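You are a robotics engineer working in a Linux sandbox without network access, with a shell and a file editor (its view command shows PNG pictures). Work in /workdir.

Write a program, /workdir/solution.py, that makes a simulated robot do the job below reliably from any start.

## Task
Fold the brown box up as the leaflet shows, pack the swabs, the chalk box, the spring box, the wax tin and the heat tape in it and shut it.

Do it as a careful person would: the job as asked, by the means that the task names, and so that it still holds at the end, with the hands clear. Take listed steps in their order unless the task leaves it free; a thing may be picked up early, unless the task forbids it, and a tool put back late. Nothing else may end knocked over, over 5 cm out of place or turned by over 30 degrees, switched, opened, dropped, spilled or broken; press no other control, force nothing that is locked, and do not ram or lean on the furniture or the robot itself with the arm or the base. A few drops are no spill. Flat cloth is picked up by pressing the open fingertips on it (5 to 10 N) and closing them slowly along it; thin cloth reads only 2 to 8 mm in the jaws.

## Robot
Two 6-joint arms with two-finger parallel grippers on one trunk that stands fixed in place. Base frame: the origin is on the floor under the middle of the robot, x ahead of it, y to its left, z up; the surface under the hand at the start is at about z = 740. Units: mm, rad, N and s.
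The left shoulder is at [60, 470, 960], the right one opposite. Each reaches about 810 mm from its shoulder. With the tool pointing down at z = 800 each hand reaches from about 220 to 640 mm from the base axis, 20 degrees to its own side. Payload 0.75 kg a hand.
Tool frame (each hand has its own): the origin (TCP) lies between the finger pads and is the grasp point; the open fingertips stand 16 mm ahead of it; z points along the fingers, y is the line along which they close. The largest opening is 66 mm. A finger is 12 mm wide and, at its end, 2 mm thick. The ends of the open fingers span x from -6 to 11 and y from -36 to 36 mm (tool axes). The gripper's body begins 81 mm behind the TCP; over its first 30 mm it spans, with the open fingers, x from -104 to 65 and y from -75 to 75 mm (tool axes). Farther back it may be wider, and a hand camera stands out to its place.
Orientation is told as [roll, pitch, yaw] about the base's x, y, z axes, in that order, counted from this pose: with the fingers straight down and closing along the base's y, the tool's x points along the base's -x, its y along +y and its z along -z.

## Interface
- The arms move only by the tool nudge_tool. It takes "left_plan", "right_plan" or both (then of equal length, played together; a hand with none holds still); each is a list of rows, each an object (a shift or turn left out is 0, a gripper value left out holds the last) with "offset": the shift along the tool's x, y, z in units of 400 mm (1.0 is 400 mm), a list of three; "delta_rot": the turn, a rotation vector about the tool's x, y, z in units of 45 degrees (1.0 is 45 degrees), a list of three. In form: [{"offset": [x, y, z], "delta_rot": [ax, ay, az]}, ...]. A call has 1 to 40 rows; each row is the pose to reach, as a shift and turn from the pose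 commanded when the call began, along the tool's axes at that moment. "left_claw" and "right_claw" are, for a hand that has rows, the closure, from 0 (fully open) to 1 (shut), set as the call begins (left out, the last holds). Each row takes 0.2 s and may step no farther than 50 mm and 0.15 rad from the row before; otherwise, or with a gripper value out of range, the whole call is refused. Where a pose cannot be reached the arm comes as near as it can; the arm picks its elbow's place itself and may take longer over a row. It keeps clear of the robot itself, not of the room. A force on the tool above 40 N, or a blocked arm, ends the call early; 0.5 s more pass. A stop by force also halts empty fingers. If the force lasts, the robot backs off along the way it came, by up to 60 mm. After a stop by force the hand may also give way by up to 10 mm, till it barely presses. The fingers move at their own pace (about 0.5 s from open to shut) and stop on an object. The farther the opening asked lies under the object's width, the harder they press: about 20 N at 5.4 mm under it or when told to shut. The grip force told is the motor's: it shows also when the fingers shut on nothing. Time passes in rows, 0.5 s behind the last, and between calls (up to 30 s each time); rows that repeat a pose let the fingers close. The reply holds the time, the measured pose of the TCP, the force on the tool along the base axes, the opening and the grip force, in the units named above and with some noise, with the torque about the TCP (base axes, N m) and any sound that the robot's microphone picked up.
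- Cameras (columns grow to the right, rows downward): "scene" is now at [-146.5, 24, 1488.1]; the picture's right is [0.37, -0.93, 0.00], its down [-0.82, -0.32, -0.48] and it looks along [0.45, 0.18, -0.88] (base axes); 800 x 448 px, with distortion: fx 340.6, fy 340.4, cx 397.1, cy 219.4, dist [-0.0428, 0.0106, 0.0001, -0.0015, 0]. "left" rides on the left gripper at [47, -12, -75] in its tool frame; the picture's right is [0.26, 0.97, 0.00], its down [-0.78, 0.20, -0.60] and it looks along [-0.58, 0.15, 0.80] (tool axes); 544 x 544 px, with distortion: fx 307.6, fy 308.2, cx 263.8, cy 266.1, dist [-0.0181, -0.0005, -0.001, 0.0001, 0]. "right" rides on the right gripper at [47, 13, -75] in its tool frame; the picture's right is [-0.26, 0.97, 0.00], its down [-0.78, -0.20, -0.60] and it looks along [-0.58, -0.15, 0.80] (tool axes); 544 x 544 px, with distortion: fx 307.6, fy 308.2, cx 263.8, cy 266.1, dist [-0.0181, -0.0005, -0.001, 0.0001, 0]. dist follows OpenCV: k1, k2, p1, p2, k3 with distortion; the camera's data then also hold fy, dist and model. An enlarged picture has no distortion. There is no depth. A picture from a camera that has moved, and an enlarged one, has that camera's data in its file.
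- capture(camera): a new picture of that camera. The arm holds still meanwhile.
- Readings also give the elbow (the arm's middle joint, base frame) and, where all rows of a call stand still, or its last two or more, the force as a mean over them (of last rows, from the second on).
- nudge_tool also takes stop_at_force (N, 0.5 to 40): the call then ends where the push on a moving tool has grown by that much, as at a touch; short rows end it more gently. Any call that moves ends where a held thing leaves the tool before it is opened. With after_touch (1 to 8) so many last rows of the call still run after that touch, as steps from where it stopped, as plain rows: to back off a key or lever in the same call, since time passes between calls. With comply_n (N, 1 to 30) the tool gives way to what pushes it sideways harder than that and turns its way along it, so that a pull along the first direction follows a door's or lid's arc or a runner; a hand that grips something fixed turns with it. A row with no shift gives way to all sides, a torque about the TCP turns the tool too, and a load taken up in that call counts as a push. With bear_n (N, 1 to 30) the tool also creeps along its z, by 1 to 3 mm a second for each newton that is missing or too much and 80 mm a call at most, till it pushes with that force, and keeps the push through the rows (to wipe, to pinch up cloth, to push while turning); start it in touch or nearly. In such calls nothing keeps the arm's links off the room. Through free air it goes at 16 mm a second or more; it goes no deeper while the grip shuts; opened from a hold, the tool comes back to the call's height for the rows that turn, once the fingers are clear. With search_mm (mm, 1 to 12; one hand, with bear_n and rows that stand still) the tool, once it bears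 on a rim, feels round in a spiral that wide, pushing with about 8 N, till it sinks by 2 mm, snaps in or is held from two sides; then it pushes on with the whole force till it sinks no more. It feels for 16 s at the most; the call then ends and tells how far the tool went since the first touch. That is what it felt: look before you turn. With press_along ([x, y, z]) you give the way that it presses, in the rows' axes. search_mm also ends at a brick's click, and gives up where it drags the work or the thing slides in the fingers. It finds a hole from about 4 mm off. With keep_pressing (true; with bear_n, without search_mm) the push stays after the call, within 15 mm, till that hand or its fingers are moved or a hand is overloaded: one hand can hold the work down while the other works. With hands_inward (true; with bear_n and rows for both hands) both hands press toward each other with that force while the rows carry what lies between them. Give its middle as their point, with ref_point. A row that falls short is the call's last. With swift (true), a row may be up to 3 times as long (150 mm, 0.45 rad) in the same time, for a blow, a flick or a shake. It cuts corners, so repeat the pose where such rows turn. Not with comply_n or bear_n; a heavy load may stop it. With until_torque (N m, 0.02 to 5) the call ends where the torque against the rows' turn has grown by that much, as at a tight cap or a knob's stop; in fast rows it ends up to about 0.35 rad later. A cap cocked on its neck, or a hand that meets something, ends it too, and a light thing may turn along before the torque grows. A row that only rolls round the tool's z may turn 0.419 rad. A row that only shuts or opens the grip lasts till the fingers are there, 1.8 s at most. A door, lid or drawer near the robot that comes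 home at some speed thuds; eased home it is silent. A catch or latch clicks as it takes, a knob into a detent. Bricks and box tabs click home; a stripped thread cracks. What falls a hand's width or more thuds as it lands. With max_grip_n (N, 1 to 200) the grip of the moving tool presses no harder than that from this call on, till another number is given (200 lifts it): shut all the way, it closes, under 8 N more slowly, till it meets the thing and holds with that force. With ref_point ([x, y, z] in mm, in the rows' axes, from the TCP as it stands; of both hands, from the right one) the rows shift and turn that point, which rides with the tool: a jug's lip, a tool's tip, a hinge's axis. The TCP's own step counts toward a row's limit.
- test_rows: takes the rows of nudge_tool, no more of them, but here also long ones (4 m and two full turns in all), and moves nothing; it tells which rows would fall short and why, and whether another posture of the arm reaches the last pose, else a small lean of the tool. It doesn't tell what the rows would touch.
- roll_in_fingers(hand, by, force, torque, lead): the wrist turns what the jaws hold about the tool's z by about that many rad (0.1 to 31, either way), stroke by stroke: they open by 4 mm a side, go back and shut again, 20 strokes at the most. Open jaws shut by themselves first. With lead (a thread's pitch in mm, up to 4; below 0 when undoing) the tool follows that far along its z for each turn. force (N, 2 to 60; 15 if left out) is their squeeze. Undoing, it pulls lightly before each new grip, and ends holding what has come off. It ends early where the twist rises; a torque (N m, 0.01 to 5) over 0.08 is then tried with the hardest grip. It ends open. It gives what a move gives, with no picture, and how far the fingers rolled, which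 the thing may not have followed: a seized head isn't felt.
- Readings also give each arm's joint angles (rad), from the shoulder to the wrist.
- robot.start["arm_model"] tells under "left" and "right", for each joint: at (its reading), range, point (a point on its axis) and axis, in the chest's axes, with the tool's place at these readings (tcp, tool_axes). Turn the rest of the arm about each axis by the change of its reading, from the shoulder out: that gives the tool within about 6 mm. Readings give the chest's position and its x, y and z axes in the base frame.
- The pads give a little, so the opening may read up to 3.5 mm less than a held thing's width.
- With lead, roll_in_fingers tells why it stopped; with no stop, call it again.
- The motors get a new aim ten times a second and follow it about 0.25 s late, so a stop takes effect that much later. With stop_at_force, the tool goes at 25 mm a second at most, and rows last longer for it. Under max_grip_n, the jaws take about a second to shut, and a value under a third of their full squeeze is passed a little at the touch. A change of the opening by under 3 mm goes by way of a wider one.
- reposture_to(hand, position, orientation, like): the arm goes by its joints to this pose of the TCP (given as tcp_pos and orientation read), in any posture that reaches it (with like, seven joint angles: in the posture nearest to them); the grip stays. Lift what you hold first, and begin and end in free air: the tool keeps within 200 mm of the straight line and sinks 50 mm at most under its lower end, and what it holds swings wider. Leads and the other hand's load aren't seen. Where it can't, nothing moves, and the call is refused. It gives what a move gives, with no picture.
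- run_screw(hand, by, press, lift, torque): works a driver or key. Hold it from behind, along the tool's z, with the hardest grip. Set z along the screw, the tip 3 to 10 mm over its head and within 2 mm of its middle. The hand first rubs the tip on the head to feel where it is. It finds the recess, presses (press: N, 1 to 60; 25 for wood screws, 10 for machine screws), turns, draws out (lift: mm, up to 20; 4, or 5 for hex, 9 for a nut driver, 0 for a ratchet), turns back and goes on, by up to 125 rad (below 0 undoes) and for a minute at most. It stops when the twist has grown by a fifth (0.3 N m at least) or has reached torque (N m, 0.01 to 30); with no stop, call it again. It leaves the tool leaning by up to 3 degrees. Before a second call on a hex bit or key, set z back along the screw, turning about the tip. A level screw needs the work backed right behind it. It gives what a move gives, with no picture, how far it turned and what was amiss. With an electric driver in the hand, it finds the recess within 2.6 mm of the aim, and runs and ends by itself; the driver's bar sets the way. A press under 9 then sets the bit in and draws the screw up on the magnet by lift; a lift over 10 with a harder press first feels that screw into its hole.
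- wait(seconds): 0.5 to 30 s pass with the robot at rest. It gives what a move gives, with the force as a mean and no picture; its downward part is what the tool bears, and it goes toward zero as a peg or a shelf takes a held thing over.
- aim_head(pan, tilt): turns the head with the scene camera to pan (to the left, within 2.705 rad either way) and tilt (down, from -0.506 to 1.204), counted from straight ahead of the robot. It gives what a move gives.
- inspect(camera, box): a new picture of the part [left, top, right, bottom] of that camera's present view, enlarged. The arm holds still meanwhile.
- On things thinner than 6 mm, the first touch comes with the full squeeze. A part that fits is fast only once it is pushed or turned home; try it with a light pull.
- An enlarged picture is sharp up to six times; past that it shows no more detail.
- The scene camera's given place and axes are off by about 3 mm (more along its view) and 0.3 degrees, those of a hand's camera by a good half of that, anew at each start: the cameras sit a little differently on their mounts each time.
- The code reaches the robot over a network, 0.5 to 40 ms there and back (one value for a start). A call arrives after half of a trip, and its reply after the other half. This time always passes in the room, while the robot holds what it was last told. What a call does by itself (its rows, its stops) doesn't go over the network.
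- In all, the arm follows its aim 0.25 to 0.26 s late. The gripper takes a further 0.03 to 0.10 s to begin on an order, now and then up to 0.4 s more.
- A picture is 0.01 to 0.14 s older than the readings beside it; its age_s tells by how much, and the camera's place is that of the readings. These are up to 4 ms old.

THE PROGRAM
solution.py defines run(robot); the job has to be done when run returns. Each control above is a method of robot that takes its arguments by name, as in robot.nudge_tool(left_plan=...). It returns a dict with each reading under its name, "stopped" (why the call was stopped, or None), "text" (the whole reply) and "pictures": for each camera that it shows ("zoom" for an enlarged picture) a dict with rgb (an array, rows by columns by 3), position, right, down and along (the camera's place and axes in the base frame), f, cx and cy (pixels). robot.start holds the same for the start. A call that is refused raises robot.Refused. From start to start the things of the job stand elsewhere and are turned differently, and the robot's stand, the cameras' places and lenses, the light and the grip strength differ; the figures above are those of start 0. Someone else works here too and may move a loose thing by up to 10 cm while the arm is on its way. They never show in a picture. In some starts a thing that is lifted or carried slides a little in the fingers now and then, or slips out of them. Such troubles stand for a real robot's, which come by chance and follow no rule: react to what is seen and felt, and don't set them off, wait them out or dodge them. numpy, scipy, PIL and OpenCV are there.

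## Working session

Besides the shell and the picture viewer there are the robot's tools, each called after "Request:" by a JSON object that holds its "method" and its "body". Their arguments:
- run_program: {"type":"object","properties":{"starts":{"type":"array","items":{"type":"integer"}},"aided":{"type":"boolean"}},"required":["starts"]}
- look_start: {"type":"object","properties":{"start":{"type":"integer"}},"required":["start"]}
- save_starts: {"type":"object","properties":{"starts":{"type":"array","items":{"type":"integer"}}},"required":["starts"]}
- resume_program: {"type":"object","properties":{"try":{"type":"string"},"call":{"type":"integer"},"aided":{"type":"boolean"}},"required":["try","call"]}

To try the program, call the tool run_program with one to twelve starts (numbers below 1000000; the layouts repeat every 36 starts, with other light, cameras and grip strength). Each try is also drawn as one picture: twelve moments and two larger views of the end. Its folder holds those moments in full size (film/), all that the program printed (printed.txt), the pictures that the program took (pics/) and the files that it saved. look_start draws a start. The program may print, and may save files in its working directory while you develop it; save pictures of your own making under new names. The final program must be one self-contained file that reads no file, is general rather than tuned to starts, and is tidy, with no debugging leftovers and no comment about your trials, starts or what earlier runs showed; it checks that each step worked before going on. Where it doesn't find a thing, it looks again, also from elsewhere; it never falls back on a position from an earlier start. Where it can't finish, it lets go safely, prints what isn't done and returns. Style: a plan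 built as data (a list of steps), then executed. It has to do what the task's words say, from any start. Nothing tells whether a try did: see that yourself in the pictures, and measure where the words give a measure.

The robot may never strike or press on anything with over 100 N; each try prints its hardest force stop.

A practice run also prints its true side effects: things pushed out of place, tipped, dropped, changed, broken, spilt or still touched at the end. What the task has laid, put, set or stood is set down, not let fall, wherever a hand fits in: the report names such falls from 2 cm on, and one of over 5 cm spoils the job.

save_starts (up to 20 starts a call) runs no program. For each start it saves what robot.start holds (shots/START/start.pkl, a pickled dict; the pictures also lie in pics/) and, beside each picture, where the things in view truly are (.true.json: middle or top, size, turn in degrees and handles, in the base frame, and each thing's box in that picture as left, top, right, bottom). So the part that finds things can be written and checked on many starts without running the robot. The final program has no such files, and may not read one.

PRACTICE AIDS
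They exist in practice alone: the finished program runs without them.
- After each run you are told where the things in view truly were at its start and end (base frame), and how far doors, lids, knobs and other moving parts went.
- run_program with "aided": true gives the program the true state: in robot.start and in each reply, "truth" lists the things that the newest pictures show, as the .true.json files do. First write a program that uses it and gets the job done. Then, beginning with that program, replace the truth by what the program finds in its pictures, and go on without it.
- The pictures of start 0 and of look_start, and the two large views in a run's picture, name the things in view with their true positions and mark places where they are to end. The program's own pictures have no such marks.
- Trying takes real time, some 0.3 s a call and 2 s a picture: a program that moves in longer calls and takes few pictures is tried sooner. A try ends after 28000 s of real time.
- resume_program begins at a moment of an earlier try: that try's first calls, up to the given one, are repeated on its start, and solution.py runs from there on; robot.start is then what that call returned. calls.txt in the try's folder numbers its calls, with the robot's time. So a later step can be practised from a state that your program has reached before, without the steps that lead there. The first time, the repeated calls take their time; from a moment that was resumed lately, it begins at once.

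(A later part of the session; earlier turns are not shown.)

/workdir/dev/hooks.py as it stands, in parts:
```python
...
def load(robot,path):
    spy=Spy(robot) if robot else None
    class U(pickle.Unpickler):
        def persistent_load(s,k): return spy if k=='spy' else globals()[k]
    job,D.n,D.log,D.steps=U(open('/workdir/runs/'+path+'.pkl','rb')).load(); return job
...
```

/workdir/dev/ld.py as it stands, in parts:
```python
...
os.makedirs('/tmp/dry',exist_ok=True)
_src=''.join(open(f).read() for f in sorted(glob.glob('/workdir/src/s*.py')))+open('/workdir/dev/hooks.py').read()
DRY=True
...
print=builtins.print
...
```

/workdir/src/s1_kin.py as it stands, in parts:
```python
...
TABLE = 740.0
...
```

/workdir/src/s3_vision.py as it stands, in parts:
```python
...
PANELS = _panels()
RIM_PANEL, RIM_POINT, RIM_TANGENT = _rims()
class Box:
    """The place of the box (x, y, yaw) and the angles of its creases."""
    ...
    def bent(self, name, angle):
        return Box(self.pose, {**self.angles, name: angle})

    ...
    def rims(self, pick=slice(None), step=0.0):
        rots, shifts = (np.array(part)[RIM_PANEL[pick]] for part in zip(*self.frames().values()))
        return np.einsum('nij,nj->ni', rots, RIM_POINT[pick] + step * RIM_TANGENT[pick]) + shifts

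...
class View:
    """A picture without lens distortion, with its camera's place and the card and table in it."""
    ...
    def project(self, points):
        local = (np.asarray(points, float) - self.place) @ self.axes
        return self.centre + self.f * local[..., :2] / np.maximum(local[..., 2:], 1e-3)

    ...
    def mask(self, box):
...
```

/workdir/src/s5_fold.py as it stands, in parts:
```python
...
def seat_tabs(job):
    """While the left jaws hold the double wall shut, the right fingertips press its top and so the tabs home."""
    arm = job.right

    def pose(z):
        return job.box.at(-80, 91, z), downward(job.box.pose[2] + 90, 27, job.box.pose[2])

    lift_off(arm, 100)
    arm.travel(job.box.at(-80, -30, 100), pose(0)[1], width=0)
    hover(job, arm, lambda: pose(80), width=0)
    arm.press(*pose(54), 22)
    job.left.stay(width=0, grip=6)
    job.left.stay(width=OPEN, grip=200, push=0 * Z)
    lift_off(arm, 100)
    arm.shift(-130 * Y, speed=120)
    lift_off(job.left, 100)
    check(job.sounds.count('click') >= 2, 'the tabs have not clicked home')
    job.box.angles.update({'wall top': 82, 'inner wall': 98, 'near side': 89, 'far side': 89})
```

Request:
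{"method": "run_program", "body": {"starts": [23,6,26,22,0,3], "aided": true}}

```text
start 23: the program ran to its end; ended at 597 s after 357 calls; force stops 0; side effects: none; picture: runs/073_start23/film.png
truly, at the start (base frame, mm): brown box middle [437.0, -215.0, 741.0], turned -172.0 degrees; swabs middle [480.0, 182.0, 750.0], turned 115.0 degrees; brown box inside top [438.0, -217.0, 743.0], turned -172.0 degrees; chalk box middle [384.0, 276.0, 749.0], turned -116.0 degrees; spring box middle [562.0, 44.0, 750.0], turned -142.0 degrees; wax tin middle [440.0, 73.0, 750.0], turned 112.0 degrees; heat tape middle [288.0, 33.0, 749.0], turned 78.0 degrees; brown box right front ear middle [290.0, -113.0, 741.0], turned to -0.0 degrees (shut 90.0, open 0.0); brown box front wall middle [420.0, -96.0, 741.0], turned to -0.0 degrees (shut 90.0, open 0.0); brown box wall top middle [416.0, -69.0, 741.0], turned to -0.0 degrees (shut 90.0, open 0.0); brown box right side middle [308.0, -234.0, 741.0], turned to 0.0 degrees (shut 90.0, open 0.0); brown box inner wall middle [412.0, -42.0, 741.0], turned to 0.0 degrees (shut 90.0, open 0.0); brown box left front ear middle [549.0, -75.0, 741.0], turned to -0.0 degrees (shut 90.0, open 0.0); brown box right back ear middle [326.0, -353.0, 741.0], turned to 0.0 degrees (shut 90.0, open 0.0); brown box back wall middle [455.0, -335.0, 741.0], turned to -0.0 degrees (shut 90.0, open 0.0); brown box left side middle [567.0, -196.0, 741.0], turned to 0.0 degrees (shut 90.0, open 0.0)
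truly, at the end (base frame, mm): brown box middle [380.0, 455.0, 751.0], turned -171.0 degrees; swabs middle [475.0, 237.0, 750.0], turned 111.0 degrees; brown box inside top [381.0, 453.0, 753.0], turned -171.0 degrees; chalk box middle [384.0, 276.0, 749.0], turned -116.0 degrees; spring box middle [562.0, 45.0, 750.0], turned -142.0 degrees; wax tin middle [291.0, 312.0, 750.0], turned 173.0 degrees; heat tape middle [292.0, 200.0, 749.0], turned 56.0 degrees; brown box inner wall middle [365.0, 563.0, 794.0], turned to 56.9 degrees (shut 90.0, open 0.0); brown box right side middle [275.0, 441.0, 777.0], turned to 88.7 degrees (shut 90.0, open 0.0); brown box wall top middle [361.0, 584.0, 780.0], turned to 51.2 degrees (shut 90.0, open 0.0); brown box right back ear middle [315.0, 353.0, 785.0], turned to 89.8 degrees (shut 90.0, open 0.0); brown box left side middle [487.0, 473.0, 773.0], turned to 88.3 degrees (shut 90.0, open 0.0); brown box left back ear middle [474.0, 376.0, 782.0], turned to 89.2 degrees (shut 90.0, open 0.0); brown box right front ear middle [290.0, 538.0, 770.0], turned to 88.9 degrees (shut 90.0, open 0.0); brown box left front ear middle [444.0, 561.0, 767.0], turned to 88.4 degrees (shut 90.0, open 0.0); brown box front wall middle [364.0, 567.0, 760.0], turned to 48.4 degrees (shut 90.0, open 0.0)
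truly, parts that move: brown box right front ear turns from 90 (shut) to 0 (open) degrees: -0 at the start, -35.7 to 155.3 on the way, 88.9 at the end; brown box front wall turns from 90 (shut) to 0 (open) degrees: -0 at the start, -0.9 to 90.6 on the way, 48.4 at the end; brown box wall top turns from 90 (shut) to 0 (open) degrees: -0 at the start, -0.2 to 97.9 on the way, 51.2 at the end; brown box right side turns from 90 (shut) to 0 (open) degrees: 0 at the start, 0 to 150.3 on the way, 88.7 at the end; brown box inner wall turns from 90 (shut) to 0 (open) degrees: 0 at the start, 0 to 109.7 on the way, 56.9 at the end; brown box left front ear turns from 90 (shut) to 0 (open) degrees: -0 at the start, -35.9 to 150.5 on the way, 88.4 at the end; brown box right back ear turns from 90 (shut) to 0 (open) degrees: 0 at the start, -36.2 to 154.8 on the way, 89.8 at the end; brown box back wall turns from 90 (shut) to 0 (open) degrees: -0 at the start, -1.8 to 1.6 on the way, 1.6 at the end
Could not roll it over: the inner wall does not lie against the ears.
Could not roll it over: the box does not look as it should.
Could not roll it over: the box does not look as it should.
Could not roll it over: the box does not look as it should.
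FAILED 12 roll it over B390,418,966,3 t37 nS=90 fS=90 FW=85 WT=66 IW=74 nF=89 fF=89 nB=90 fB=89

start 6: the program ran to its end; ended at 470 s after 282 calls; force stops 0; side effects: none; picture: runs/073_start6/film.png
truly, at the start (base frame, mm): brown box middle [511.0, -368.0, 741.0], turned 179.0 degrees; swabs middle [546.0, 244.0, 750.0], turned 72.0 degrees; brown box inside top [511.0, -370.0, 743.0], turned 179.0 degrees; chalk box middle [525.0, 72.0, 749.0], turned -112.0 degrees; spring box middle [344.0, 145.0, 750.0], turned -102.0 degrees; wax tin middle [317.0, 16.0, 750.0], turned 88.0 degrees; heat tape middle [425.0, 78.0, 749.0], turned -98.0 degrees; brown box right front ear middle [382.0, -245.0, 741.0], turned to -0.0 degrees (shut 90.0, open 0.0); brown box inner wall middle [513.0, -193.0, 741.0], turned to 0.0 degrees (shut 90.0, open 0.0); brown box wall top middle [513.0, -220.0, 741.0], turned to -0.0 degrees (shut 90.0, open 0.0); brown box front wall middle [513.0, -248.0, 741.0], turned to -0.0 degrees (shut 90.0, open 0.0); brown box right side middle [380.0, -367.0, 741.0], turned to 0.0 degrees (shut 90.0, open 0.0); brown box left front ear middle [643.0, -247.0, 741.0], turned to -0.0 degrees (shut 90.0, open 0.0); brown box right back ear middle [379.0, -487.0, 741.0], turned to 0.0 degrees (shut 90.0, open 0.0); brown box left side middle [642.0, -370.0, 741.0], turned to 0.0 degrees (shut 90.0, open 0.0); brown box back wall middle [510.0, -489.0, 741.0], turned to -0.0 degrees (shut 90.0, open 0.0)
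truly, at the end (base frame, mm): brown box middle [415.0, -217.0, 741.0], turned 179.0 degrees; swabs middle [546.0, 244.0, 750.0], turned 72.0 degrees; brown box inside top [415.0, -219.0, 743.0], turned 179.0 degrees; chalk box middle [445.0, 201.0, 749.0], turned 61.0 degrees; spring box middle [344.0, 145.0, 750.0], turned -102.0 degrees; wax tin middle [510.0, 156.0, 750.0], turned 157.0 degrees; heat tape middle [360.0, 245.0, 749.0], turned -46.0 degrees; brown box lid middle [413.0, -454.0, 741.0], turned to -0.0 degrees (shut 90.0, open 0.0); cross bar middle [402.0, 555.0, 749.0], turned 1.0 degrees; brown box right lid wing middle [292.0, -456.0, 742.0], turned to 0.5 degrees (shut 90.0, open 0.0); brown box lid flap middle [412.0, -565.0, 742.0], turned to 0.0 degrees (shut 90.0, open 0.0); brown box right back ear middle [335.0, -310.0, 766.0], turned to 90.4 degrees (shut 90.0, open 0.0); brown box back wall middle [414.0, -338.0, 741.0], turned to 0.0 degrees (shut 90.0, open 0.0); brown box left lid wing middle [534.0, -458.0, 742.0], turned to 0.6 degrees (shut 90.0, open 0.0); brown box left back ear middle [525.0, -338.0, 765.0], turned to -1.0 degrees (shut 90.0, open 0.0); baby sleeve middle [421.0, 623.0, 746.0], turned -91.0 degrees
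truly, parts that move: brown box right front ear turns from 90 (shut) to 0 (open) degrees: -0 at the start, -39.8 to 1 on the way, -15.8 at the end; brown box inner wall turns from 90 (shut) to 0 (open) degrees: 0 at the start, 0 to 0.2 on the way, 0.1 at the end; brown box wall top turns from 90 (shut) to 0 (open) degrees: -0 at the start, -0.2 to 0.1 on the way, -0.1 at the end; brown box front wall turns from 90 (shut) to 0 (open) degrees: -0 at the start, -0.4 to 1 on the way, 0 at the end; brown box right side turns from 90 (shut) to 0 (open) degrees: 0 at the start, 0 to 151.4 on the way, 89.1 at the end; brown box left front ear turns from 90 (shut) to 0 (open) degrees: -0 at the start, -3.7 to -0 on the way, -0.9 at the end; brown box right back ear turns from 90 (shut) to 0 (open) degrees: 0 at the start, -40.3 to 154.2 on the way, 90.4 at the end; brown box left side turns from 90 (shut) to 0 (open) degrees: 0 at the start, 0 to 137 on the way, 80.1 at the end
Could not fold in the near front ear: the near front ear is not between the jaws.
Could not fold in the near front ear: the near front ear is not between the jaws.
Could not fold in the near front ear: the near front ear is not between the jaws.
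Could not fold in the near front ear: the near front ear is not between the jaws.
FAILED 7 fold in the near front ear B415,-217,742,-1 t0 nS=89 fS=80 nF=-16 nB=90

start 26: the program ran to its end; ended at 753 s after 437 calls; force stops 1, the hardest at 40 N; side effects: none; picture: runs/073_start26/film.png
truly, at the start (base frame, mm): brown box middle [386.0, -295.0, 741.0], turned 159.0 degrees; swabs middle [331.0, -16.0, 750.0], turned 130.0 degrees; brown box inside top [385.0, -297.0, 743.0], turned 159.0 degrees; chalk box middle [436.0, 195.0, 749.0], turned 131.0 degrees; spring box middle [595.0, -88.0, 750.0], turned -97.0 degrees; wax tin middle [503.0, 32.0, 750.0], turned 161.0 degrees; heat tape middle [421.0, 33.0, 749.0], turned 169.0 degrees; brown box right side middle [264.0, -248.0, 741.0], turned to 0.0 degrees (shut 90.0, open 0.0); brown box front wall middle [430.0, -183.0, 741.0], turned to -0.0 degrees (shut 90.0, open 0.0); brown box right front ear middle [309.0, -134.0, 741.0], turned to -0.0 degrees (shut 90.0, open 0.0); brown box wall top middle [440.0, -157.0, 741.0], turned to -0.0 degrees (shut 90.0, open 0.0); brown box inner wall middle [449.0, -132.0, 741.0], turned to 0.0 degrees (shut 90.0, open 0.0); brown box back wall middle [342.0, -408.0, 741.0], turned to -0.0 degrees (shut 90.0, open 0.0); brown box right back ear middle [221.0, -360.0, 741.0], turned to 0.0 degrees (shut 90.0, open 0.0); brown box left side middle [508.0, -343.0, 741.0], turned to 0.0 degrees (shut 90.0, open 0.0); brown box left front ear middle [552.0, -228.0, 741.0], turned to -0.0 degrees (shut 90.0, open 0.0)
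truly, at the end (base frame, mm): brown box middle [387.0, -63.0, 742.0], turned 178.0 degrees; swabs middle [549.0, 194.0, 750.0], turned -126.0 degrees; brown box inside top [386.0, -65.0, 743.0], turned 178.0 degrees; chalk box middle [436.0, 195.0, 749.0], turned 131.0 degrees; spring box middle [575.0, 25.0, 750.0], turned -136.0 degrees; wax tin middle [356.0, 140.0, 750.0], turned 169.0 degrees; heat tape middle [291.0, 196.0, 749.0], turned -121.0 degrees; cross bar middle [352.0, 505.0, 749.0], turned 1.0 degrees; brown box lid flap middle [374.0, -410.0, 742.0], turned to 0.3 degrees (shut 90.0, open 0.0); baby sleeve middle [371.0, 573.0, 746.0], turned -91.0 degrees; spacer block middle [525.0, 508.0, 751.0], turned -3.0 degrees; brown box lid middle [378.0, -299.0, 741.0], turned to 0.0 degrees (shut 90.0, open 0.0); brown box left lid wing middle [499.0, -306.0, 742.0], turned to 0.7 degrees (shut 90.0, open 0.0); brown box right lid wing middle [257.0, -298.0, 742.0], turned to 0.5 degrees (shut 90.0, open 0.0); brown box back wall middle [382.0, -184.0, 742.0], turned to -0.0 degrees (shut 90.0, open 0.0); brown box left back ear middle [464.0, -159.0, 766.0], turned to 89.0 degrees (shut 90.0, open 0.0)
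truly, parts that move: brown box right side turns from 90 (shut) to 0 (open) degrees: 0 at the start, 0 to 150.7 on the way, 88.8 at the end; brown box front wall turns from 90 (shut) to 0 (open) degrees: -0 at the start, -3.4 to 90.6 on the way, 50.9 at the end; brown box right front ear turns from 90 (shut) to 0 (open) degrees: -0 at the start, -37.1 to 154.9 on the way, 89.1 at the end; brown box wall top turns from 90 (shut) to 0 (open) degrees: -0 at the start, -0.2 to 97.5 on the way, 19.1 at the end; brown box inner wall turns from 90 (shut) to 0 (open) degrees: 0 at the start, 0 to 93 on the way, 34.3 at the end; brown box back wall turns from 90 (shut) to 0 (open) degrees: -0 at the start, -0.8 to 3.5 on the way, -0 at the end; brown box right back ear turns from 90 (shut) to 0 (open) degrees: 0 at the start, -37.6 to 154.7 on the way, 89.6 at the end; brown box left side turns from 90 (shut) to 0 (open) degrees: 0 at the start, 0 to 150.3 on the way, 88 at the end
Could not roll it over: the inner wall does not lie against the ears.
Could not roll it over: the inner wall does not lie against the ears.
Could not roll it over: a move ended early: stopped in row 12 (left hand): the force on the tool passed its limit at 40 N (the readings are from after
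Could not roll it over: the inner wall does not lie against the ears.
FAILED 12 roll it over B387,-46,741,-2 t0 nS=89 FW=81 WT=4 IW=21 nF=89 fF=89 nB=90 fB=89

start 22: the program ran to its end; ended at 711 s after 430 calls; force stops 0; side effects: none; picture: runs/073_start22/film.png
truly, at the start (base frame, mm): brown box middle [547.0, -291.0, 741.0], turned -177.0 degrees; swabs middle [359.0, -3.0, 750.0], turned -63.0 degrees; brown box inside top [547.0, -293.0, 743.0], turned -177.0 degrees; chalk box middle [537.0, 205.0, 749.0], turned -123.0 degrees; spring box middle [558.0, -19.0, 750.0], turned -86.0 degrees; wax tin middle [419.0, 100.0, 750.0], turned 165.0 degrees; heat tape middle [644.0, 157.0, 749.0], turned 32.0 degrees; brown box right front ear middle [409.0, -177.0, 741.0], turned to -0.0 degrees (shut 90.0, open 0.0); brown box right side middle [416.0, -299.0, 741.0], turned to 0.0 degrees (shut 90.0, open 0.0); brown box front wall middle [539.0, -171.0, 741.0], turned to -0.0 degrees (shut 90.0, open 0.0); brown box right back ear middle [424.0, -419.0, 741.0], turned to 0.0 degrees (shut 90.0, open 0.0); brown box wall top middle [538.0, -144.0, 741.0], turned to -0.0 degrees (shut 90.0, open 0.0); brown box inner wall middle [536.0, -117.0, 741.0], turned to 0.0 degrees (shut 90.0, open 0.0); brown box back wall middle [554.0, -412.0, 741.0], turned to -0.0 degrees (shut 90.0, open 0.0); brown box left front ear middle [669.0, -161.0, 741.0], turned to -0.0 degrees (shut 90.0, open 0.0); brown box left side middle [677.0, -284.0, 741.0], turned to 0.0 degrees (shut 90.0, open 0.0)
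truly, at the end (base frame, mm): brown box middle [391.0, 425.0, 750.0], turned 179.0 degrees; swabs middle [431.0, 226.0, 750.0], turned -124.0 degrees; brown box inside top [391.0, 423.0, 752.0], turned 179.0 degrees; chalk box middle [537.0, 205.0, 749.0], turned -123.0 degrees; spring box middle [590.0, 95.0, 750.0], turned -34.0 degrees; wax tin middle [368.0, 268.0, 750.0], turned 123.0 degrees; heat tape middle [644.0, 157.0, 749.0], turned 32.0 degrees; brown box inner wall middle [392.0, 534.0, 791.0], turned to 60.6 degrees (shut 90.0, open 0.0); brown box right front ear middle [314.0, 522.0, 767.0], turned to 88.7 degrees (shut 90.0, open 0.0); brown box right side middle [283.0, 429.0, 774.0], turned to 88.3 degrees (shut 90.0, open 0.0); brown box front wall middle [392.0, 539.0, 758.0], turned to 48.8 degrees (shut 90.0, open 0.0); brown box left front ear middle [469.0, 519.0, 766.0], turned to 89.0 degrees (shut 90.0, open 0.0); brown box left side middle [497.0, 426.0, 774.0], turned to 90.3 degrees (shut 90.0, open 0.0); brown box right back ear middle [309.0, 335.0, 783.0], turned to 89.6 degrees (shut 90.0, open 0.0); brown box left back ear middle [469.0, 333.0, 782.0], turned to 89.1 degrees (shut 90.0, open 0.0); cross bar middle [452.0, 555.0, 749.0], turned 1.0 degrees
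truly, parts that move: brown box right front ear turns from 90 (shut) to 0 (open) degrees: -0 at the start, -31.8 to 155 on the way, 88.7 at the end; brown box right side turns from 90 (shut) to 0 (open) degrees: 0 at the start, -1.1 to 149.3 on the way, 88.3 at the end; brown box front wall turns from 90 (shut) to 0 (open) degrees: -0 at the start, -1.5 to 90.6 on the way, 48.8 at the end; brown box right back ear turns from 90 (shut) to 0 (open) degrees: 0 at the start, -32.4 to 154.7 on the way, 89.6 at the end; brown box wall top turns from 90 (shut) to 0 (open) degrees: -0 at the start, -0.2 to 97.8 on the way, 50.9 at the end; brown box inner wall turns from 90 (shut) to 0 (open) degrees: 0 at the start, 0 to 111.7 on the way, 60.6 at the end; brown box back wall turns from 90 (shut) to 0 (open) degrees: -0 at the start, -1.2 to 1.8 on the way, 1.8 at the end; brown box left front ear turns from 90 (shut) to 0 (open) degrees: -0 at the start, -55.3 to 152.2 on the way, 89 at the end
Could not roll it over: the box does not look as it should.
Could not roll it over: the inner wall does not lie against the ears.
Could not roll it over: the box does not look as it should.
Could not roll it over: the box does not look as it should.
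FAILED 12 roll it over B391,425,750,-1 t5 nS=88 fS=90 FW=49 WT=51 IW=61 nF=89 fF=89 nB=90 fB=89

start 0: the program ran to its end; ended at 588 s after 346 calls; force stops 1, the hardest at 40 N; side effects: kit box front is still touched; kit box inner is still touched; picture: runs/073_start0/film.png
truly, at the start (base frame, mm): brown box middle [372.0, -133.0, 741.0], turned 162.0 degrees; swabs middle [421.0, 138.0, 750.0], turned -171.0 degrees; brown box inside top [372.0, -135.0, 743.0], turned 162.0 degrees; chalk box middle [290.0, 211.0, 749.0], turned 11.0 degrees; spring box middle [567.0, -3.0, 750.0], turned 16.0 degrees; wax tin middle [535.0, 100.0, 750.0], turned 59.0 degrees; heat tape middle [580.0, 225.0, 749.0], turned -55.0 degrees; brown box right side middle [248.0, -92.0, 741.0], turned to 0.0 degrees (shut 90.0, open 0.0); brown box right front ear middle [287.0, 24.0, 741.0], turned to -0.0 degrees (shut 90.0, open 0.0); brown box right back ear middle [211.0, -206.0, 741.0], turned to 0.0 degrees (shut 90.0, open 0.0); brown box front wall middle [410.0, -18.0, 741.0], turned to -0.0 degrees (shut 90.0, open 0.0); brown box back wall middle [334.0, -248.0, 741.0], turned to 0.0 degrees (shut 90.0, open 0.0); brown box wall top middle [419.0, 7.0, 741.0], turned to -0.0 degrees (shut 90.0, open 0.0); brown box inner wall middle [428.0, 33.0, 741.0], turned to 0.0 degrees (shut 90.0, open 0.0); brown box left side middle [496.0, -174.0, 741.0], turned to 0.0 degrees (shut 90.0, open 0.0); brown box right lid wing middle [182.0, -322.0, 741.0], turned to 0.0 degrees (shut 90.0, open 0.0)
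truly, at the end (base frame, mm): brown box middle [382.0, 405.0, 1000.0], turned 178.0 degrees; swabs middle [421.0, 122.0, 750.0], turned -173.0 degrees; brown box inside top [382.0, 403.0, 1001.0], turned 178.0 degrees; chalk box middle [290.0, 211.0, 749.0], turned 11.0 degrees; spring box middle [614.0, 98.0, 750.0], turned 17.0 degrees; wax tin middle [294.0, 301.0, 750.0], turned 53.0 degrees; heat tape middle [580.0, 225.0, 749.0], turned -55.0 degrees; brown box inner wall middle [382.0, 469.0, 1060.0], turned to 71.8 degrees (shut 90.0, open 0.0); brown box front wall middle [383.0, 494.0, 1052.0], turned to 82.7 degrees (shut 90.0, open 0.0); brown box wall top middle [383.0, 486.0, 1077.0], turned to 60.7 degrees (shut 90.0, open 0.0); brown box left front ear middle [460.0, 486.0, 1052.0], turned to 89.2 degrees (shut 90.0, open 0.0); brown box right front ear middle [306.0, 490.0, 1049.0], turned to 89.2 degrees (shut 90.0, open 0.0); brown box left side middle [488.0, 395.0, 1026.0], turned to 90.0 degrees (shut 90.0, open 0.0); brown box right side middle [275.0, 401.0, 1021.0], turned to 90.0 degrees (shut 90.0, open 0.0); brown box left back ear middle [459.0, 307.0, 998.0], turned to 90.6 degrees (shut 90.0, open 0.0); brown box right back ear middle [300.0, 311.0, 994.0], turned to 89.4 degrees (shut 90.0, open 0.0)
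truly, parts that move: brown box right side turns from 90 (shut) to 0 (open) degrees: 0 at the start, 0 to 150.1 on the way, 90 at the end; brown box right front ear turns from 90 (shut) to 0 (open) degrees: -0 at the start, -34.9 to 155.6 on the way, 89.2 at the end; brown box right back ear turns from 90 (shut) to 0 (open) degrees: 0 at the start, -35.5 to 154.2 on the way, 89.4 at the end; brown box front wall turns from 90 (shut) to 0 (open) degrees: -0 at the start, -2.7 to 90.7 on the way, 82.7 at the end; brown box back wall turns from 90 (shut) to 0 (open) degrees: 0 at the start, -3 to 0.5 on the way, -2.8 at the end; brown box wall top turns from 90 (shut) to 0 (open) degrees: -0 at the start, -0.2 to 98.1 on the way, 60.7 at the end; brown box inner wall turns from 90 (shut) to 0 (open) degrees: 0 at the start, -0.2 to 74.8 on the way, 71.8 at the end; brown box left side turns from 90 (shut) to 0 (open) degrees: 0 at the start, 0 to 150.3 on the way, 90 at the end
Could not roll it over: a move ended early: stopped in row 2 (right hand): the force on the tool passed its limit at 40 N (the readings are from after
Could not roll it over: the box does not look as it should.
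Could not roll it over: the box does not look as it should.
Could not roll it over: the box does not look as it should.
FAILED 12 roll it over B382,404,1001,-2 t16 nS=90 fS=90 FW=83 WT=61 IW=72 nF=89 fF=89 nB=89 fB=91

start 3: the program ran to its end; ended at 436 s after 269 calls; force stops 0; side effects: none; picture: runs/073_start3/film.png
truly, at the start (base frame, mm): brown box middle [448.0, -107.0, 741.0], turned 146.0 degrees; swabs middle [503.0, 284.0, 750.0], turned 86.0 degrees; brown box inside top [447.0, -108.0, 743.0], turned 146.0 degrees; chalk box middle [270.0, 243.0, 749.0], turned -83.0 degrees; spring box middle [357.0, 202.0, 750.0], turned 147.0 degrees; wax tin middle [466.0, 148.0, 750.0], turned -44.0 degrees; heat tape middle [602.0, 136.0, 749.0], turned 83.0 degrees; brown box right side middle [340.0, -33.0, 741.0], turned to 0.0 degrees (shut 90.0, open 0.0); brown box right back ear middle [272.0, -132.0, 741.0], turned to 0.0 degrees (shut 90.0, open 0.0); brown box right front ear middle [410.0, 68.0, 741.0], turned to -0.0 degrees (shut 90.0, open 0.0); brown box back wall middle [380.0, -207.0, 741.0], turned to -0.0 degrees (shut 90.0, open 0.0); brown box front wall middle [516.0, -7.0, 741.0], turned to -0.0 degrees (shut 90.0, open 0.0); brown box wall top middle [532.0, 15.0, 741.0], turned to -0.0 degrees (shut 90.0, open 0.0); brown box inner wall middle [547.0, 37.0, 741.0], turned to 0.0 degrees (shut 90.0, open 0.0); brown box right lid wing middle [213.0, -236.0, 741.0], turned to 0.0 degrees (shut 90.0, open 0.0); brown box left side middle [556.0, -181.0, 741.0], turned to 0.0 degrees (shut 90.0, open 0.0)
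truly, at the end (base frame, mm): brown box middle [412.0, -221.0, 742.0], turned 180.0 degrees; swabs middle [503.0, 284.0, 750.0], turned 86.0 degrees; brown box inside top [412.0, -222.0, 743.0], turned 180.0 degrees; chalk box middle [270.0, 243.0, 749.0], turned -83.0 degrees; spring box middle [357.0, 202.0, 750.0], turned 147.0 degrees; wax tin middle [342.0, 329.0, 750.0], turned -6.0 degrees; heat tape middle [602.0, 136.0, 749.0], turned 83.0 degrees; brown box lid middle [410.0, -457.0, 741.0], turned to -0.0 degrees (shut 90.0, open 0.0); brown box right lid wing middle [289.0, -459.0, 742.0], turned to 0.3 degrees (shut 90.0, open 0.0); brown box lid flap middle [410.0, -568.0, 742.0], turned to 0.0 degrees (shut 90.0, open 0.0); brown box right back ear middle [331.0, -313.0, 766.0], turned to 90.2 degrees (shut 90.0, open 0.0); brown box back wall middle [411.0, -341.0, 741.0], turned to 0.1 degrees (shut 90.0, open 0.0); brown box left back ear middle [522.0, -341.0, 765.0], turned to -1.0 degrees (shut 90.0, open 0.0); brown box left lid wing middle [531.0, -461.0, 742.0], turned to 0.4 degrees (shut 90.0, open 0.0); cross bar middle [352.0, 655.0, 749.0], turned 1.0 degrees; spacer block middle [525.0, 658.0, 751.0], turned -3.0 degrees
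truly, parts that move: brown box right side turns from 90 (shut) to 0 (open) degrees: 0 at the start, 0 to 150.1 on the way, 88.6 at the end; brown box right back ear turns from 90 (shut) to 0 (open) degrees: 0 at the start, -35.8 to 154.6 on the way, 90.2 at the end; brown box right front ear turns from 90 (shut) to 0 (open) degrees: -0 at the start, -35.3 to 0.6 on the way, -14.6 at the end; brown box back wall turns from 90 (shut) to 0 (open) degrees: -0 at the start, -0.8 to 0.3 on the way, 0.1 at the end; brown box front wall turns from 90 (shut) to 0 (open) degrees: -0 at the start, -2 to 0.7 on the way, -0.5 at the end; brown box wall top turns from 90 (shut) to 0 (open) degrees: -0 at the start, -0.2 to 0.7 on the way, 0.2 at the end; brown box inner wall turns from 90 (shut) to 0 (open) degrees: 0 at the start, 0 to 1.2 on the way, 0.2 at the end; brown box right lid wing turns from 90 (shut) to 0 (open) degrees: 0 at the start, 0 to 0.3 on the way, 0.3 at the end
Could not fold in the near front ear: the near front ear is not between the jaws.
Could not fold in the near front ear: the near front ear is not between the jaws.
Could not fold in the near front ear: the near front ear is not between the jaws.
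Could not fold in the near front ear: the near front ear is not between the jaws.
FAILED 7 fold in the near front ear B412,-221,742,0 t0 nS=89 fS=81 nF=-15 nB=90
```

```bash
cd /workdir; cat > dev/lg.sh <<'E'
# lg.sh run from_ckpt nlines
awk "/CHECKPOINT $2 /{f=1} f" /workdir/runs/$1/log.txt | sed -E 's/\[ +/[/g; s/ +\]/]/g; s/  +/ /g; s/,74[12],/,/; s/ t0//' | cut -c1-${4:-150} | head -$3
E
sh dev/lg.sh 073_start23 c12 34; grep -h "ear\|nfe\|ffe" runs/073_start{6,3,23,22,0,26}/log.txt | grep track | cut -c1-110
```

```text
CHECKPOINT c12 299 515 B389,-201,1 nS=89 fS=88 FW=46 nF=91 fF=89 nB=90 fB=90
300 516 slide_box+11 r e [0.1 -0.8 -0.1] z5.9 w 35.5 F [1 0 8] B389,-201,1 
301 521 slide_box+12 r e [6.4 -4.4 0.4] z6.4 w 35.9 F [-5 -12 17] B394,-41,0 FW=42
302 522 slide_box+14 r e [-0.1 -0.2 -0.2] z6.2 w 35.9 F [-2 -1 17] B394,-41,0 
303 522 track [388.3 -42. -0.3] [287 39] | B394,-41,0 
304 523 slide_box+11 r e [-0.3 -0.3 0.2] z6.6 w 35.9 F [1 -1 8] B394,-41,0 
305 524 slide_box+12 r e [1.2 -0.8 0.5] z6.9 w 35.5 F [10 3 2] B386,-38,0 
306 525 slide_box+14 r e [-0.2 -0.2 -0.5] z6.4 w 35.5 F [-1 0 18] B386,-38,0 
307 525 track [380.5 -38.7 -0.1] [279 39] | B386,-38,0 
308 526 hover+3 l e [1.8 1.2 -0.3] z99.7 w 65.5 F [1 -1 -8] B386,-38,0 
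312 526 track [380.9 -39.9 -0.] [278 47] [13 46] [421 21] [278 58] | B386,-38,0 
313 529 roll_front+7 l e [-0.3 0.3 -1.5] z55.3 w 65.5 F [-7 5 4] B386,-38,0 
314 530 roll_front+7 l e [-0.7 -0.8 -0.7] z56.1 w 65.5 F [0 0 -8] B386,-38,0 
315 533 roll_front+8 l e [-1.7 0.7 -1.4] z79.4 w 65.1 F [-8 11 4] B386,-38,0 FW=90 WT=16 IW=16
316 536 roll_front+9 l e [-0.7 -1.2 0.2] z44.4 w 65.5 F [-7 12 6] B386,-38,0 WT=81 IW=22 nF=92 fF=93
317 538 roll_front+11 l e [-2.9 -3.3 -2.6] z11.7 w 65.9 F [-5 3 8] B386,-38,0 nS=90 WT=98 IW=58 fF=91
318 539 roll_front+12 l e [-10. -12.6 -0.1] z14.2 w 20.3 F [-6 4 4] B381,-30,1 FW=89 WT=90 IW=72 nF=90
Could not roll it over: the inner wall does not lie against the ears.
319 540 draw_back+4 r e [0.1 0.3 0.4] z6.8 w 35.5 F [-4 -3 2] B381,-29,1 WT=84 IW=81
320 542 draw_back+8 r e [2.3 0.7 0.4] z65.7 w 35.9 F [8 7 -7] B383,-30,0 WT=70 IW=110
321 543 draw_back+4 l e [0.5 -0.9 0.2] z13.6 w 8.2 F [-8 10 3] B383,-31,0 
322 549 draw_back+6 l e [0.1 -3.4 -0.7] z12.7 w 28.5 F [3 -4 3] B383,-25,0 IW=85
323 551 draw_back+8 l e [-0.1 -0.7 -0.2] z83.2 w 28.1 F [3 -3 -8] B382,-18,793,0 t11 FW=87 BW=2 IW=82 fF=89 lid=2
324 553 park+3 l e [-0.1 -0.6 -0.8] z129.5 w 28.5 F [4 -4 -7] B382,-14,830,-1 t16 
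325 556 park+5 l e [0.5 0.7 0.1] z301.1 w 28.5 F [12 -1 2] B387,415,971,3 t38 fS=90 WT=67 IW=79
326 558 park+3 r e [1.9 -0.8 -0.3] z128.3 w 35.9 F [-1 0 -8] B387,415,971,3 t38 
327 561 park+5 r e [0.9 -0.3 -0.7] z299.1 w 35.9 F [0 0 -6] B386,416,971,3 t38 
330 561 track [380.9 -25.9 -0.] fw=90/86 wt=70/67 iw=110/79 [0 433] [0 501] [0 434] | B386,416,971,3 t38 
Could not roll it over: the box does not look as it should.
331 564 draw_back+4 r e [-0.2 -0. 1.8] z300.9 w 35.9 F [-2 1 -5] B386,416,971,3 t38 
332 566 draw_back+8 r e [-0.1 0.3 0.1] z369.1 w 35.9 F [-7 -1 -7] B386,416,971,3 t38 
333 567 draw_back+4 l e [0. 0.2 -0.1] z301.3 w 28.5 F [10 0 1] B386,416,971,3 t38 
334 569 draw_back+8 l e [0.7 1. -1.5] z369.8 w 28.9 F [-7 1 -8] B385,419,1037,3 t40 
335 571 park+5 l e [1. 0.2 1.1] z302.1 w 28.5 F [11 1 4] B389,415,971,3 t37 
197 319 track [ 415.2 -217.5    0. ] nfe=93/-16 nbe=-9/-17 ns=91/89 [320   3] [15  0] | B417,-217,742,0 t0 
222 369 track [ 413.5 -216.7   -0.5] nfe=93/nan [463   5] | B415,-217,742,0 t0 
243 403 track [ 413.7 -217.2   -0.5] nfe=93/nan [461   5] | B416,-217,742,-1 t0 
264 438 track [ 413.7 -217.2   -0.5] nfe=93/nan [460   5] | B415,-217,742,-1 t0 
181 282 track [ 409.1 -219.9    0.2] nfe=93/-15 nbe=-9/-15 ns=91/88 [328   5] [19  0] | B414,-222,742,0 t0 
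208 334 track [ 408.9 -218.5   -0. ] nfe=93/nan [490   4] | B412,-221,742,0 t0 
229 369 track [ 408.8 -220.3   -0.1] nfe=93/nan [488   7] | B412,-221,742,0 t0 
249 402 track [ 408.7 -220.4   -0.2] nfe=93/nan [488   6] | B412,-221,742,0 t0 
195 305 track [ 408.9 -220.2    0.3] nfe=-16/-15 nbe=-16/-15 ns=91/88 [369   4] [31  0] | B416,-219,742,0 t0 
235 387 track [ 408.  -219.3    0.1] ffe=-13/-14 fbe=-14/-14 fs=89/88 [430  11] [47 11] | B413,-219,742,0 t0 
257 398 track [ 408.5 -214.6    0.6] nfe=-18/-13 nbe=-15/-13 ns=90/88 [228   1] [24  9] | B411,-211,742,1 t0 
300 482 track [ 406.2 -209.9    0. ] ffe=-14/-13 fbe=-14/-14 fs=88/88 [263   6] [26  1] | B407,-209,742,1 t0 
309 499 track [ 404.1 -210.8   -0.7] ffe=-26/-26 fbe=-26/-26 fs=92/91 [288   9] [24  0] | B404,-209,742,0 t0 
196 307 track [ 414.8 -216.7   -0.2] nfe=-15/-14 nbe=-8/-15 ns=89/88 [364   4] [17  0] | B415,-221,742,-1 t0 
236 389 track [ 412.8 -214.4   -0.1] ffe=-13/-14 fbe=-14/-14 fs=90/88 [431  12] [32  3] | B412,-218,742,0 t0 
216 356 track [ 415.2 -211.5   -0.3] nfe=-17/-15 nbe=-16/-16 ns=89/89 [375   4] [17  0] | B417,-214,742,0 t0 
254 438 track [ 413.3 -209.2   -0.1] ffe=-13/-14 fbe=-14/-14 fs=89/88 [421  12] [25  0] | B414,-213,742,0 t0 
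```

```bash
cd /workdir && sh dev/lg.sh 073_start26 c12 24; echo; sh dev/lg.sh 073_start22 c12 45 | grep -v "park\|draw_back\|pin+"; echo; sh dev/lg.sh 073_start0 c12 22; grep -h -A7 "roll_front+[67]" runs/06[0-9]*/printed.txt | cut -c1-150| head -20
```

```text
CHECKPOINT c12 326 580 B386,-207,-1 nS=87 fS=88 FW=47 nF=90 fF=90 nB=90 fB=90
327 580 slide_box+11 r e [1.3 -2.1 -0.1] z6.5 w 35.7 F [-3 -2 10] B386,-207,-1 
328 585 slide_box+12 r e [3.5 -3.8 -1.9] z4.7 w 35.9 F [-5 -10 14] B386,-44,-1 FW=43
329 586 slide_box+14 r e [-0.1 0. 0.] z4.8 w 35.9 F [-3 -1 18] B386,-44,-1 
330 586 track [383.6 -41. -1.1] [255 60] | B386,-44,-1 
331 588 hover+3 l e [-1. 0.2 -0.6] z99.4 w 65.9 F [1 -2 -8] B386,-44,-1 
335 588 track [385.2 -40.1 -1.1] [250 59] [15 40] [435 19] [254 62] | B386,-44,-1 
336 590 roll_front+7 l e [-1.3 0.2 -0.2] z59.6 w 65.9 F [-6 4 4] B386,-44,-1 
337 594 roll_front+8 l e [-1.6 2. -1.8] z77.9 w 65.3 F [-10 10 3] B386,-44,-1 FW=90 WT=12 IW=25
338 596 roll_front+9 l e [-0.9 -0.6 -0.4] z43.8 w 65.9 F [-7 10 6] B386,-44,-1 WT=70 IW=36 nF=93 fF=93
339 598 roll_front+11 l e [-4. -1.5 -3.8] z10.4 w 65.9 F [0 -2 7] B386,-44,-1 nS=90 FW=89 WT=98 IW=61 nF=90 fF=90
340 599 roll_front+12 l e [-11.9 -12.7 -0.5] z13.8 w 20.8 F [-7 2 4] B381,-36,0 WT=91 IW=70
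Could not roll it over: the inner wall does not lie against the ears.
341 600 draw_back+4 r e [0. 0.3 0.2] z4.9 w 35.7 F [-4 -4 0] B381,-36,0 WT=87 IW=76
342 603 draw_back+8 r e [1.9 1.6 2.] z66.0 w 35.9 F [6 5 -7] B381,-36,0 fS=90 WT=85 IW=80
343 604 draw_back+4 l e [0.7 -0.2 1.1] z14.7 w 15.3 F [-8 10 4] B382,-38,0 WT=76 IW=93
344 605 draw_back+6 l e [-0.7 -0.7 -0.4] z13.2 w 35.5 F [-3 4 3] B381,-30,0 FW=86 WT=72 IW=74
345 607 draw_back+8 l e [-1. 0.9 -1.3] z82.3 w 36.8 F [2 -2 -8] B378,-24,798,-1 t9 WT=70 IW=73
!! 346 stopped in row 5 (left hand): the held thing left the tool; the commanded pose is now the []
348 611 park+3 l e [0.1 -0.9 -3.2] z128.0 w 35.3 F [5 -6 -5] B378,-47,-2 FW=51 WT=52 IW=47
350 615 park+5 l e [0.3 -1.2 -1.3] z300.3 w 35.3 F [11 -1 3] B378,-47,-2 fS=88
351 617 park+3 r e [-0.4 0.9 -2.] z125.6 w 35.9 F [0 0 -8] B378,-47,-2 
353 621 park+5 r e [0.5 0. -1.1] z303.9 w 35.9 F [1 1 -6] B378,-47,-2 
354 621 track [375.5 -43.8 -1.9] fw=57/nan wt=11/nan iw=86/nan [379 9] | B378,-47,-2 

CHECKPOINT c12 373 623 B411,-188,0 nS=88 fS=89 FW=46 WT=6 nF=90 fF=90 nB=90 fB=90
374 624 slide_box+11 r e [2.1 -3.3 0.2] z5.9 w 35.9 F [0 -1 10] B411,-188,0 
375 629 slide_box+12 r e [5.7 -4. 0.9] z6.6 w 35.9 F [-5 -11 16] B411,-21,0 FW=42
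376 630 slide_box+14 r e [0. -0.1 -0.1] z6.4 w 35.9 F [-2 0 17] B411,-21,0 
377 630 track [411.4 -25.4 -0.9] [161 27] | B411,-21,0 
378 632 hover+3 l e [0.2 0.1 0.5] z100.5 w 66.0 F [1 -2 -6] B411,-21,0 
382 632 track [411.4 -25.4 -0.9] [202 9] [15 45] [217 14] [206 9] | B411,-21,0 
Could not roll it over: the box does not look as it should.
390 647 track [411.9 -24.9 -0.9] fw=41/nan wt=12/nan iw=3/10 [306 11] | B411,-20,0 
391 652 hover+3 r e [0.5 -1. 0.1] z80.1 w 35.9 F [-8 -6 4] B411,-20,0 
393 652 track [414.2 -24.8 -0.9] [253 8] [16 9] | B411,-20,0 
396 659 hover+3 l e [0.8 0.2 -0.9] z99.1 w 66.0 F [1 1 5] B412,-20,0 
398 659 track [412.1 -25. -0.9] [211 9] [38 3] | B412,-20,0 
399 661 roll_front+7 l e [0. 0.6 0.] z50.1 w 66.0 F [-6 4 3] B412,-20,0 
400 665 roll_front+8 l e [-0.9 1.4 -1.2] z80.6 w 65.3 F [-10 11 2] B412,-20,0 FW=90 WT=12 IW=17
401 668 roll_front+9 l e [0.2 -1.3 1.1] z43.9 w 65.8 F [-7 9 6] B412,-20,0 WT=79 IW=25 nF=93 fF=92
402 670 roll_front+11 l e [-2.4 -3.1 -2.4] z11.9 w 66.0 F [-3 0 8] B412,-20,0 nS=90 WT=98 IW=58
403 671 roll_front+12 l e [-8.7 -12.3 0.3] z14.5 w 18.4 F [-2 -1 6] B408,-12,1 FW=89 WT=84 IW=80 nF=90 fF=90
Could not roll it over: the inner wall does not lie against the ears.
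415 688 track [412.4 -11. -0.9] fw=90/86 wt=70/65 iw=110/78 [0 357] [0 422] [0 360] | B385,423,965,3 t40 
Could not roll it over: the box does not look as it should.
!! 419 None ['heard: thud']

CHECKPOINT c12 296 514 B385,-208,0 nS=88 fS=88 FW=46 nF=91 fF=90 nB=90 fB=91
297 515 slide_box+11 r e [1.3 -2.4 -0.2] z5.0 w 35.1 F [-3 -2 12] B385,-208,0 
298 519 slide_box+12 r e [5.8 -4.5 0.6] z5.7 w 35.5 F [-6 -12 19] B387,-44,0 FW=42
299 520 slide_box+14 r e [0.3 0. -0.1] z5.6 w 35.5 F [0 -1 22] B387,-44,0 
300 520 track [386.7 -39.9 0.4] [267 38] | B387,-44,0 
301 522 hover+3 l e [0.1 0.1 -0.1] z99.9 w 65.9 F [0 -1 -8] B387,-44,0 
303 522 track [386.6 -41.2 0.5] [266 40] [17 24] | B387,-44,0 
304 524 roll_front+7 l e [0.3 -0.1 0.3] z57.1 w 65.9 F [-6 4 4] B387,-44,0 
305 527 roll_front+8 l e [-0.6 1.9 -2.4] z77.8 w 65.1 F [-10 12 3] B387,-44,0 FW=91 WT=19 IW=16
306 530 roll_front+9 l e [0.3 -0.4 -0.5] z43.7 w 65.9 F [-7 10 7] B387,-44,0 WT=82 IW=21 nF=95 fF=95
307 532 roll_front+11 l e [-2.4 -2.8 -2.8] z11.4 w 65.9 F [-4 1 8] B387,-44,0 nS=90 WT=98 IW=58 nF=92 fF=92
!! 308 stopped in row 2 (right hand): the force on the tool passed its limit at 40 N (the reading []
308 533 roll_front+12 l e [0. 0. 0.] z14.3 w 21.8 F [4 -7 2] B382,-36,1 FW=89 WT=95 IW=65 nF=90 fF=90
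Could not roll it over: a move ended early: stopped in row 2 (right hand): the force on the tool passed its limit at 40 N (the readings are from after
309 534 draw_back+4 r e [0.6 0.1 0.] z6.3 w 35.5 F [4 2 -1] B383,-35,1 
310 536 draw_back+8 r e [1.4 -0.7 -1.5] z63.7 w 35.5 F [8 6 -8] B383,-35,1 fS=90
311 537 draw_back+4 l e [3. -1.9 2.] z15.5 w 19.6 F [-4 4 -1] B385,-38,1 t1 WT=88 IW=75
312 539 draw_back+6 l e [4.5 -2.7 2.6] z16.1 w 34.4 F [-1 0 -3] B385,-34,753,0 t5 FW=87 BW=-2 WT=76 IW=72
313 541 draw_back+8 l e [4.5 -0.2 -0.4] z83.1 w 41.4 F [1 -2 -8] B385,-24,802,0 t4 FW=84 WT=73 IW=61
314 543 park+3 l e [3.3 1.2 -3.2] z127.2 w 44.0 F [3 -5 -9] B384,-17,831,0 t13 FW=82 WT=64 IW=64 lid=2
316 547 park+5 l e [0.5 -0.2 -0.6] z301.3 w 42.5 F [9 0 2] B381,406,996,-2 t20 WT=57 IW=74
317 549 park+3 r e [-0.1 -2.9 -2.3] z126.1 w 35.5 F [0 1 -8] B381,406,997,-2 t19 
295 485 roll_front+6 l e [2.3 0.1 2.8] z83.0 w 65.5 F [-10  12   2] B407,-96,741,5 t0 FW=90 WT=26 IW=4 nF=90 fF=90
297 488 roll_front+8 l e [ 2.5 -0.4  4.3] z48.4 w 65.5 F [-10  14   7] B407,-96,741,5 t0 WT=79 IW=17
299 490 roll_front+11 l e [ 2.5 -0.7  3.5] z27.4 w 65.9 F [-5  5  8] B407,-96,741,5 t0 WT=88 IW=52
301 492 roll_front+13 l e [ 1.5 -1.2  5.8] z20.9 w 65.9 F [-7  1  8] B404,-88,741,5 t0 FW=89 IW=73
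303 493 roll_front+15 l e [0.5 1.6 5.3] z20.4 w 65.9 F [  2 -15  10] B403,-85,741,5 t0 nB=72
305 494 roll_front+17 l e [ 4.8 -3.  14.9] z30.1 w 65.9 F [-2  3  4] B403,-85,741,5 t0 FW=84 WT=75 IW=54
306 496 lift_off+1 l e [2.  0.1 4.7] z104.7 w 65.9 F [ 2 -2 -6] B403,-84,741,5 t0 FW=52 WT=50 IW=38 nF=87 fF=88
309 498 lift_off+1 r e [-2.5 -3.  -7.3] z72.7 w 65.9 F [ 0  0 -7] B399,-85,742,5 t0 nS=86
--
296 486 roll_front+6 l e [-2.7  1.2 -0.6] z79.5 w 65.5 F [-10  13   2] B407,-96,741,5 t0 FW=90 WT=27 IW=4 nF=90 fF=90
298 489 roll_front+8 l e [-1.6 -0.4  2.5] z46.6 w 65.5 F [-9 14  8] B407,-96,741,5 t0 WT=82 IW=17
300 491 roll_front+11 l e [-2.8 -0.1 -3.2] z11.0 w 65.9 F [ 1 -2  7] B407,-95,741,6 t0 WT=88 IW=74
!! 302 stopped in row 4 (right hand): the force on the tool passed its limit at 40 N (the reading []
302 492 roll_front+14 l e [0. 0. 0.] z10.5 w 8.2 F [ 11 -16   1] B403,-83,741,5 t0 WT=70 IW=110
FAILED 11 roll_front a move ended early: stopped in row 4 (right hand): the force on the tool passed its limit at 40 N (the readings are from after th
CHECKPOINT fail 303 492 B403,-83,741,5 t0 nS=88 FW=90 WT=70 IW=110 nF=90 fF=90 nB=73 fB=70
--
296 486 roll_front+6 l e [-2.1  0.6 -0.7] z79.5 w 65.5 F [-8 13  2] B407,-96,741,5 t0 FW=90 WT=28 IW=4 nF=90 fF=90
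298 489 roll_front+8 l e [-0.8 -0.4  2.6] z46.7 w 65.5 F [-9 14  8] B407,-96,741,5 t0 WT=82 IW=18
300 491 roll_front+11 l e [-1.6  0.1 -3.3] z11.0 w 65.9 F [-7  7  7] B407,-96,741,6 t0 WT=87 IW=74
```

```bash
cd /workdir && cat >> dev/ld.py <<'E'
def rec(f):
    r=pickle.load(open(f,'rb')); V=[]
    for d in r['views']:
        g=d['given']; v=View(dict(position=g[0],right=g[1][:,0],down=g[1][:,1],along=g[1][:,2],f=d['f'],cx=d['c'][0],cy=d['c'][1],rgb=unblur(cv2.imdecode(d['jpg'],1),max(.8,d['f']/900))),d['camera'])
        v.place,v.axes=d['place'],d['axes']; V.append(v)
    r['views']=V; r['before']=Box(**r['before']); r['after']=Box(**r['after']); return r
def unblur(im,s): im=im.astype(np.float32); return np.clip(2*im-cv2.GaussianBlur(im,(0,0),s),0,255)
E
cat > /tmp/t.py <<'E'
import sys; sys.path.insert(0,'/workdir/dev')
from ld import *
out=[]
for f in sorted(glob.glob('/workdir/runs/073_start*/tr*.pkl')):
    r=pickle.load(open(f,'rb'))
    if r['after']['angles']['near side']<85 or r['after']['angles']['front wall']>5: continue
    r=rec(f); b=r['after']; v=r['views'][0]
    for name in [n for n in PANELS if 'ear' in n.split()]:
        if r['truth'][name] is None: continue
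        A=np.arange(-78,118,3); S=[]; own=RIM_PANEL==list(PANELS).index(name)
        flat=np.percentile(v.light[v.card],70)
        for a in A:
            bb=b.bent(name,a); m=v.mask(bb)>0; sc=((v.place[2]-TABLE)/v.f)**2
            P=bb.rims(own); px=v.project(P); c=map_coordinates(v.cuts,px.T[::-1],order=1)
            mm=np.zeros(m.shape,np.uint8); R=bb.rims(); PX=v.project(R).astype(np.int32)
            for k in range(len(PANELS)):
                if np.ptp(R[RIM_PANEL==k,2])>35: cv2.fillConvexPoly(mm,cv2.convexHull(PX[RIM_PANEL==k]),1)
            mm=(mm>0)&v.card
            S.append(((int(v.card[m].sum())-int(v.table[m].sum()))*sc,c.sum(),c[P[:,2]>TABLE+15].sum(),np.clip((0.88-v.light[mm]/flat)/.08,-1,1).sum()*sc))
        out.append((f[-17:],name,r['truth'][name],np.array(S),len(r['views'])))
pickle.dump(out,open('/tmp/ears.pkl','wb')); print(len(out))
E
python3 /tmp/t.py; cat > /tmp/t2.py <<'E'
import pickle,numpy as np
out=pickle.load(open('/tmp/ears.pkl','rb')); A=np.arange(-78,118,3)
for w in [(1,60,0,0),(1,0,60,0),(1,0,200,0),(1,0,60,.5),(1,0,200,.5),(1,0,200,1),(1,0,400,1),(1,0,0,1)]:
    res={}
    for f,n,t,S,k in out:
        res.setdefault((n,t>45),[]).append(abs(A[np.argmax(S@w)]-t)<10)
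    print(w,' '.join('%s%d:%d/%d'%(''.join(x[0] for x in n.split()[:2]),u,sum(v),len(v)) for (n,u),v in sorted(res.items())))
E
python3 /tmp/t2.py
```

```text
242
(1, 60, 0, 0) fb0:22/24 fb1:17/25 ff0:51/51 ff1:17/17 nb0:12/12 nb1:43/47 nf0:6/27 nf1:39/39
(1, 0, 60, 0) fb0:22/24 fb1:17/25 ff0:51/51 ff1:17/17 nb0:12/12 nb1:47/47 nf0:8/27 nf1:39/39
(1, 0, 200, 0) fb0:22/24 fb1:17/25 ff0:49/51 ff1:17/17 nb0:12/12 nb1:47/47 nf0:4/27 nf1:39/39
(1, 0, 60, 0.5) fb0:22/24 fb1:17/25 ff0:51/51 ff1:10/17 nb0:12/12 nb1:43/47 nf0:24/27 nf1:39/39
(1, 0, 200, 0.5) fb0:22/24 fb1:17/25 ff0:50/51 ff1:17/17 nb0:12/12 nb1:47/47 nf0:18/27 nf1:39/39
(1, 0, 200, 1) fb0:22/24 fb1:17/25 ff0:50/51 ff1:15/17 nb0:12/12 nb1:46/47 nf0:24/27 nf1:39/39
(1, 0, 400, 1) fb0:20/24 fb1:17/25 ff0:36/51 ff1:17/17 nb0:12/12 nb1:47/47 nf0:16/27 nf1:39/39
(1, 0, 0, 1) fb0:22/24 fb1:17/25 ff0:51/51 ff1:0/17 nb0:12/12 nb1:32/47 nf0:23/27 nf1:17/39
```

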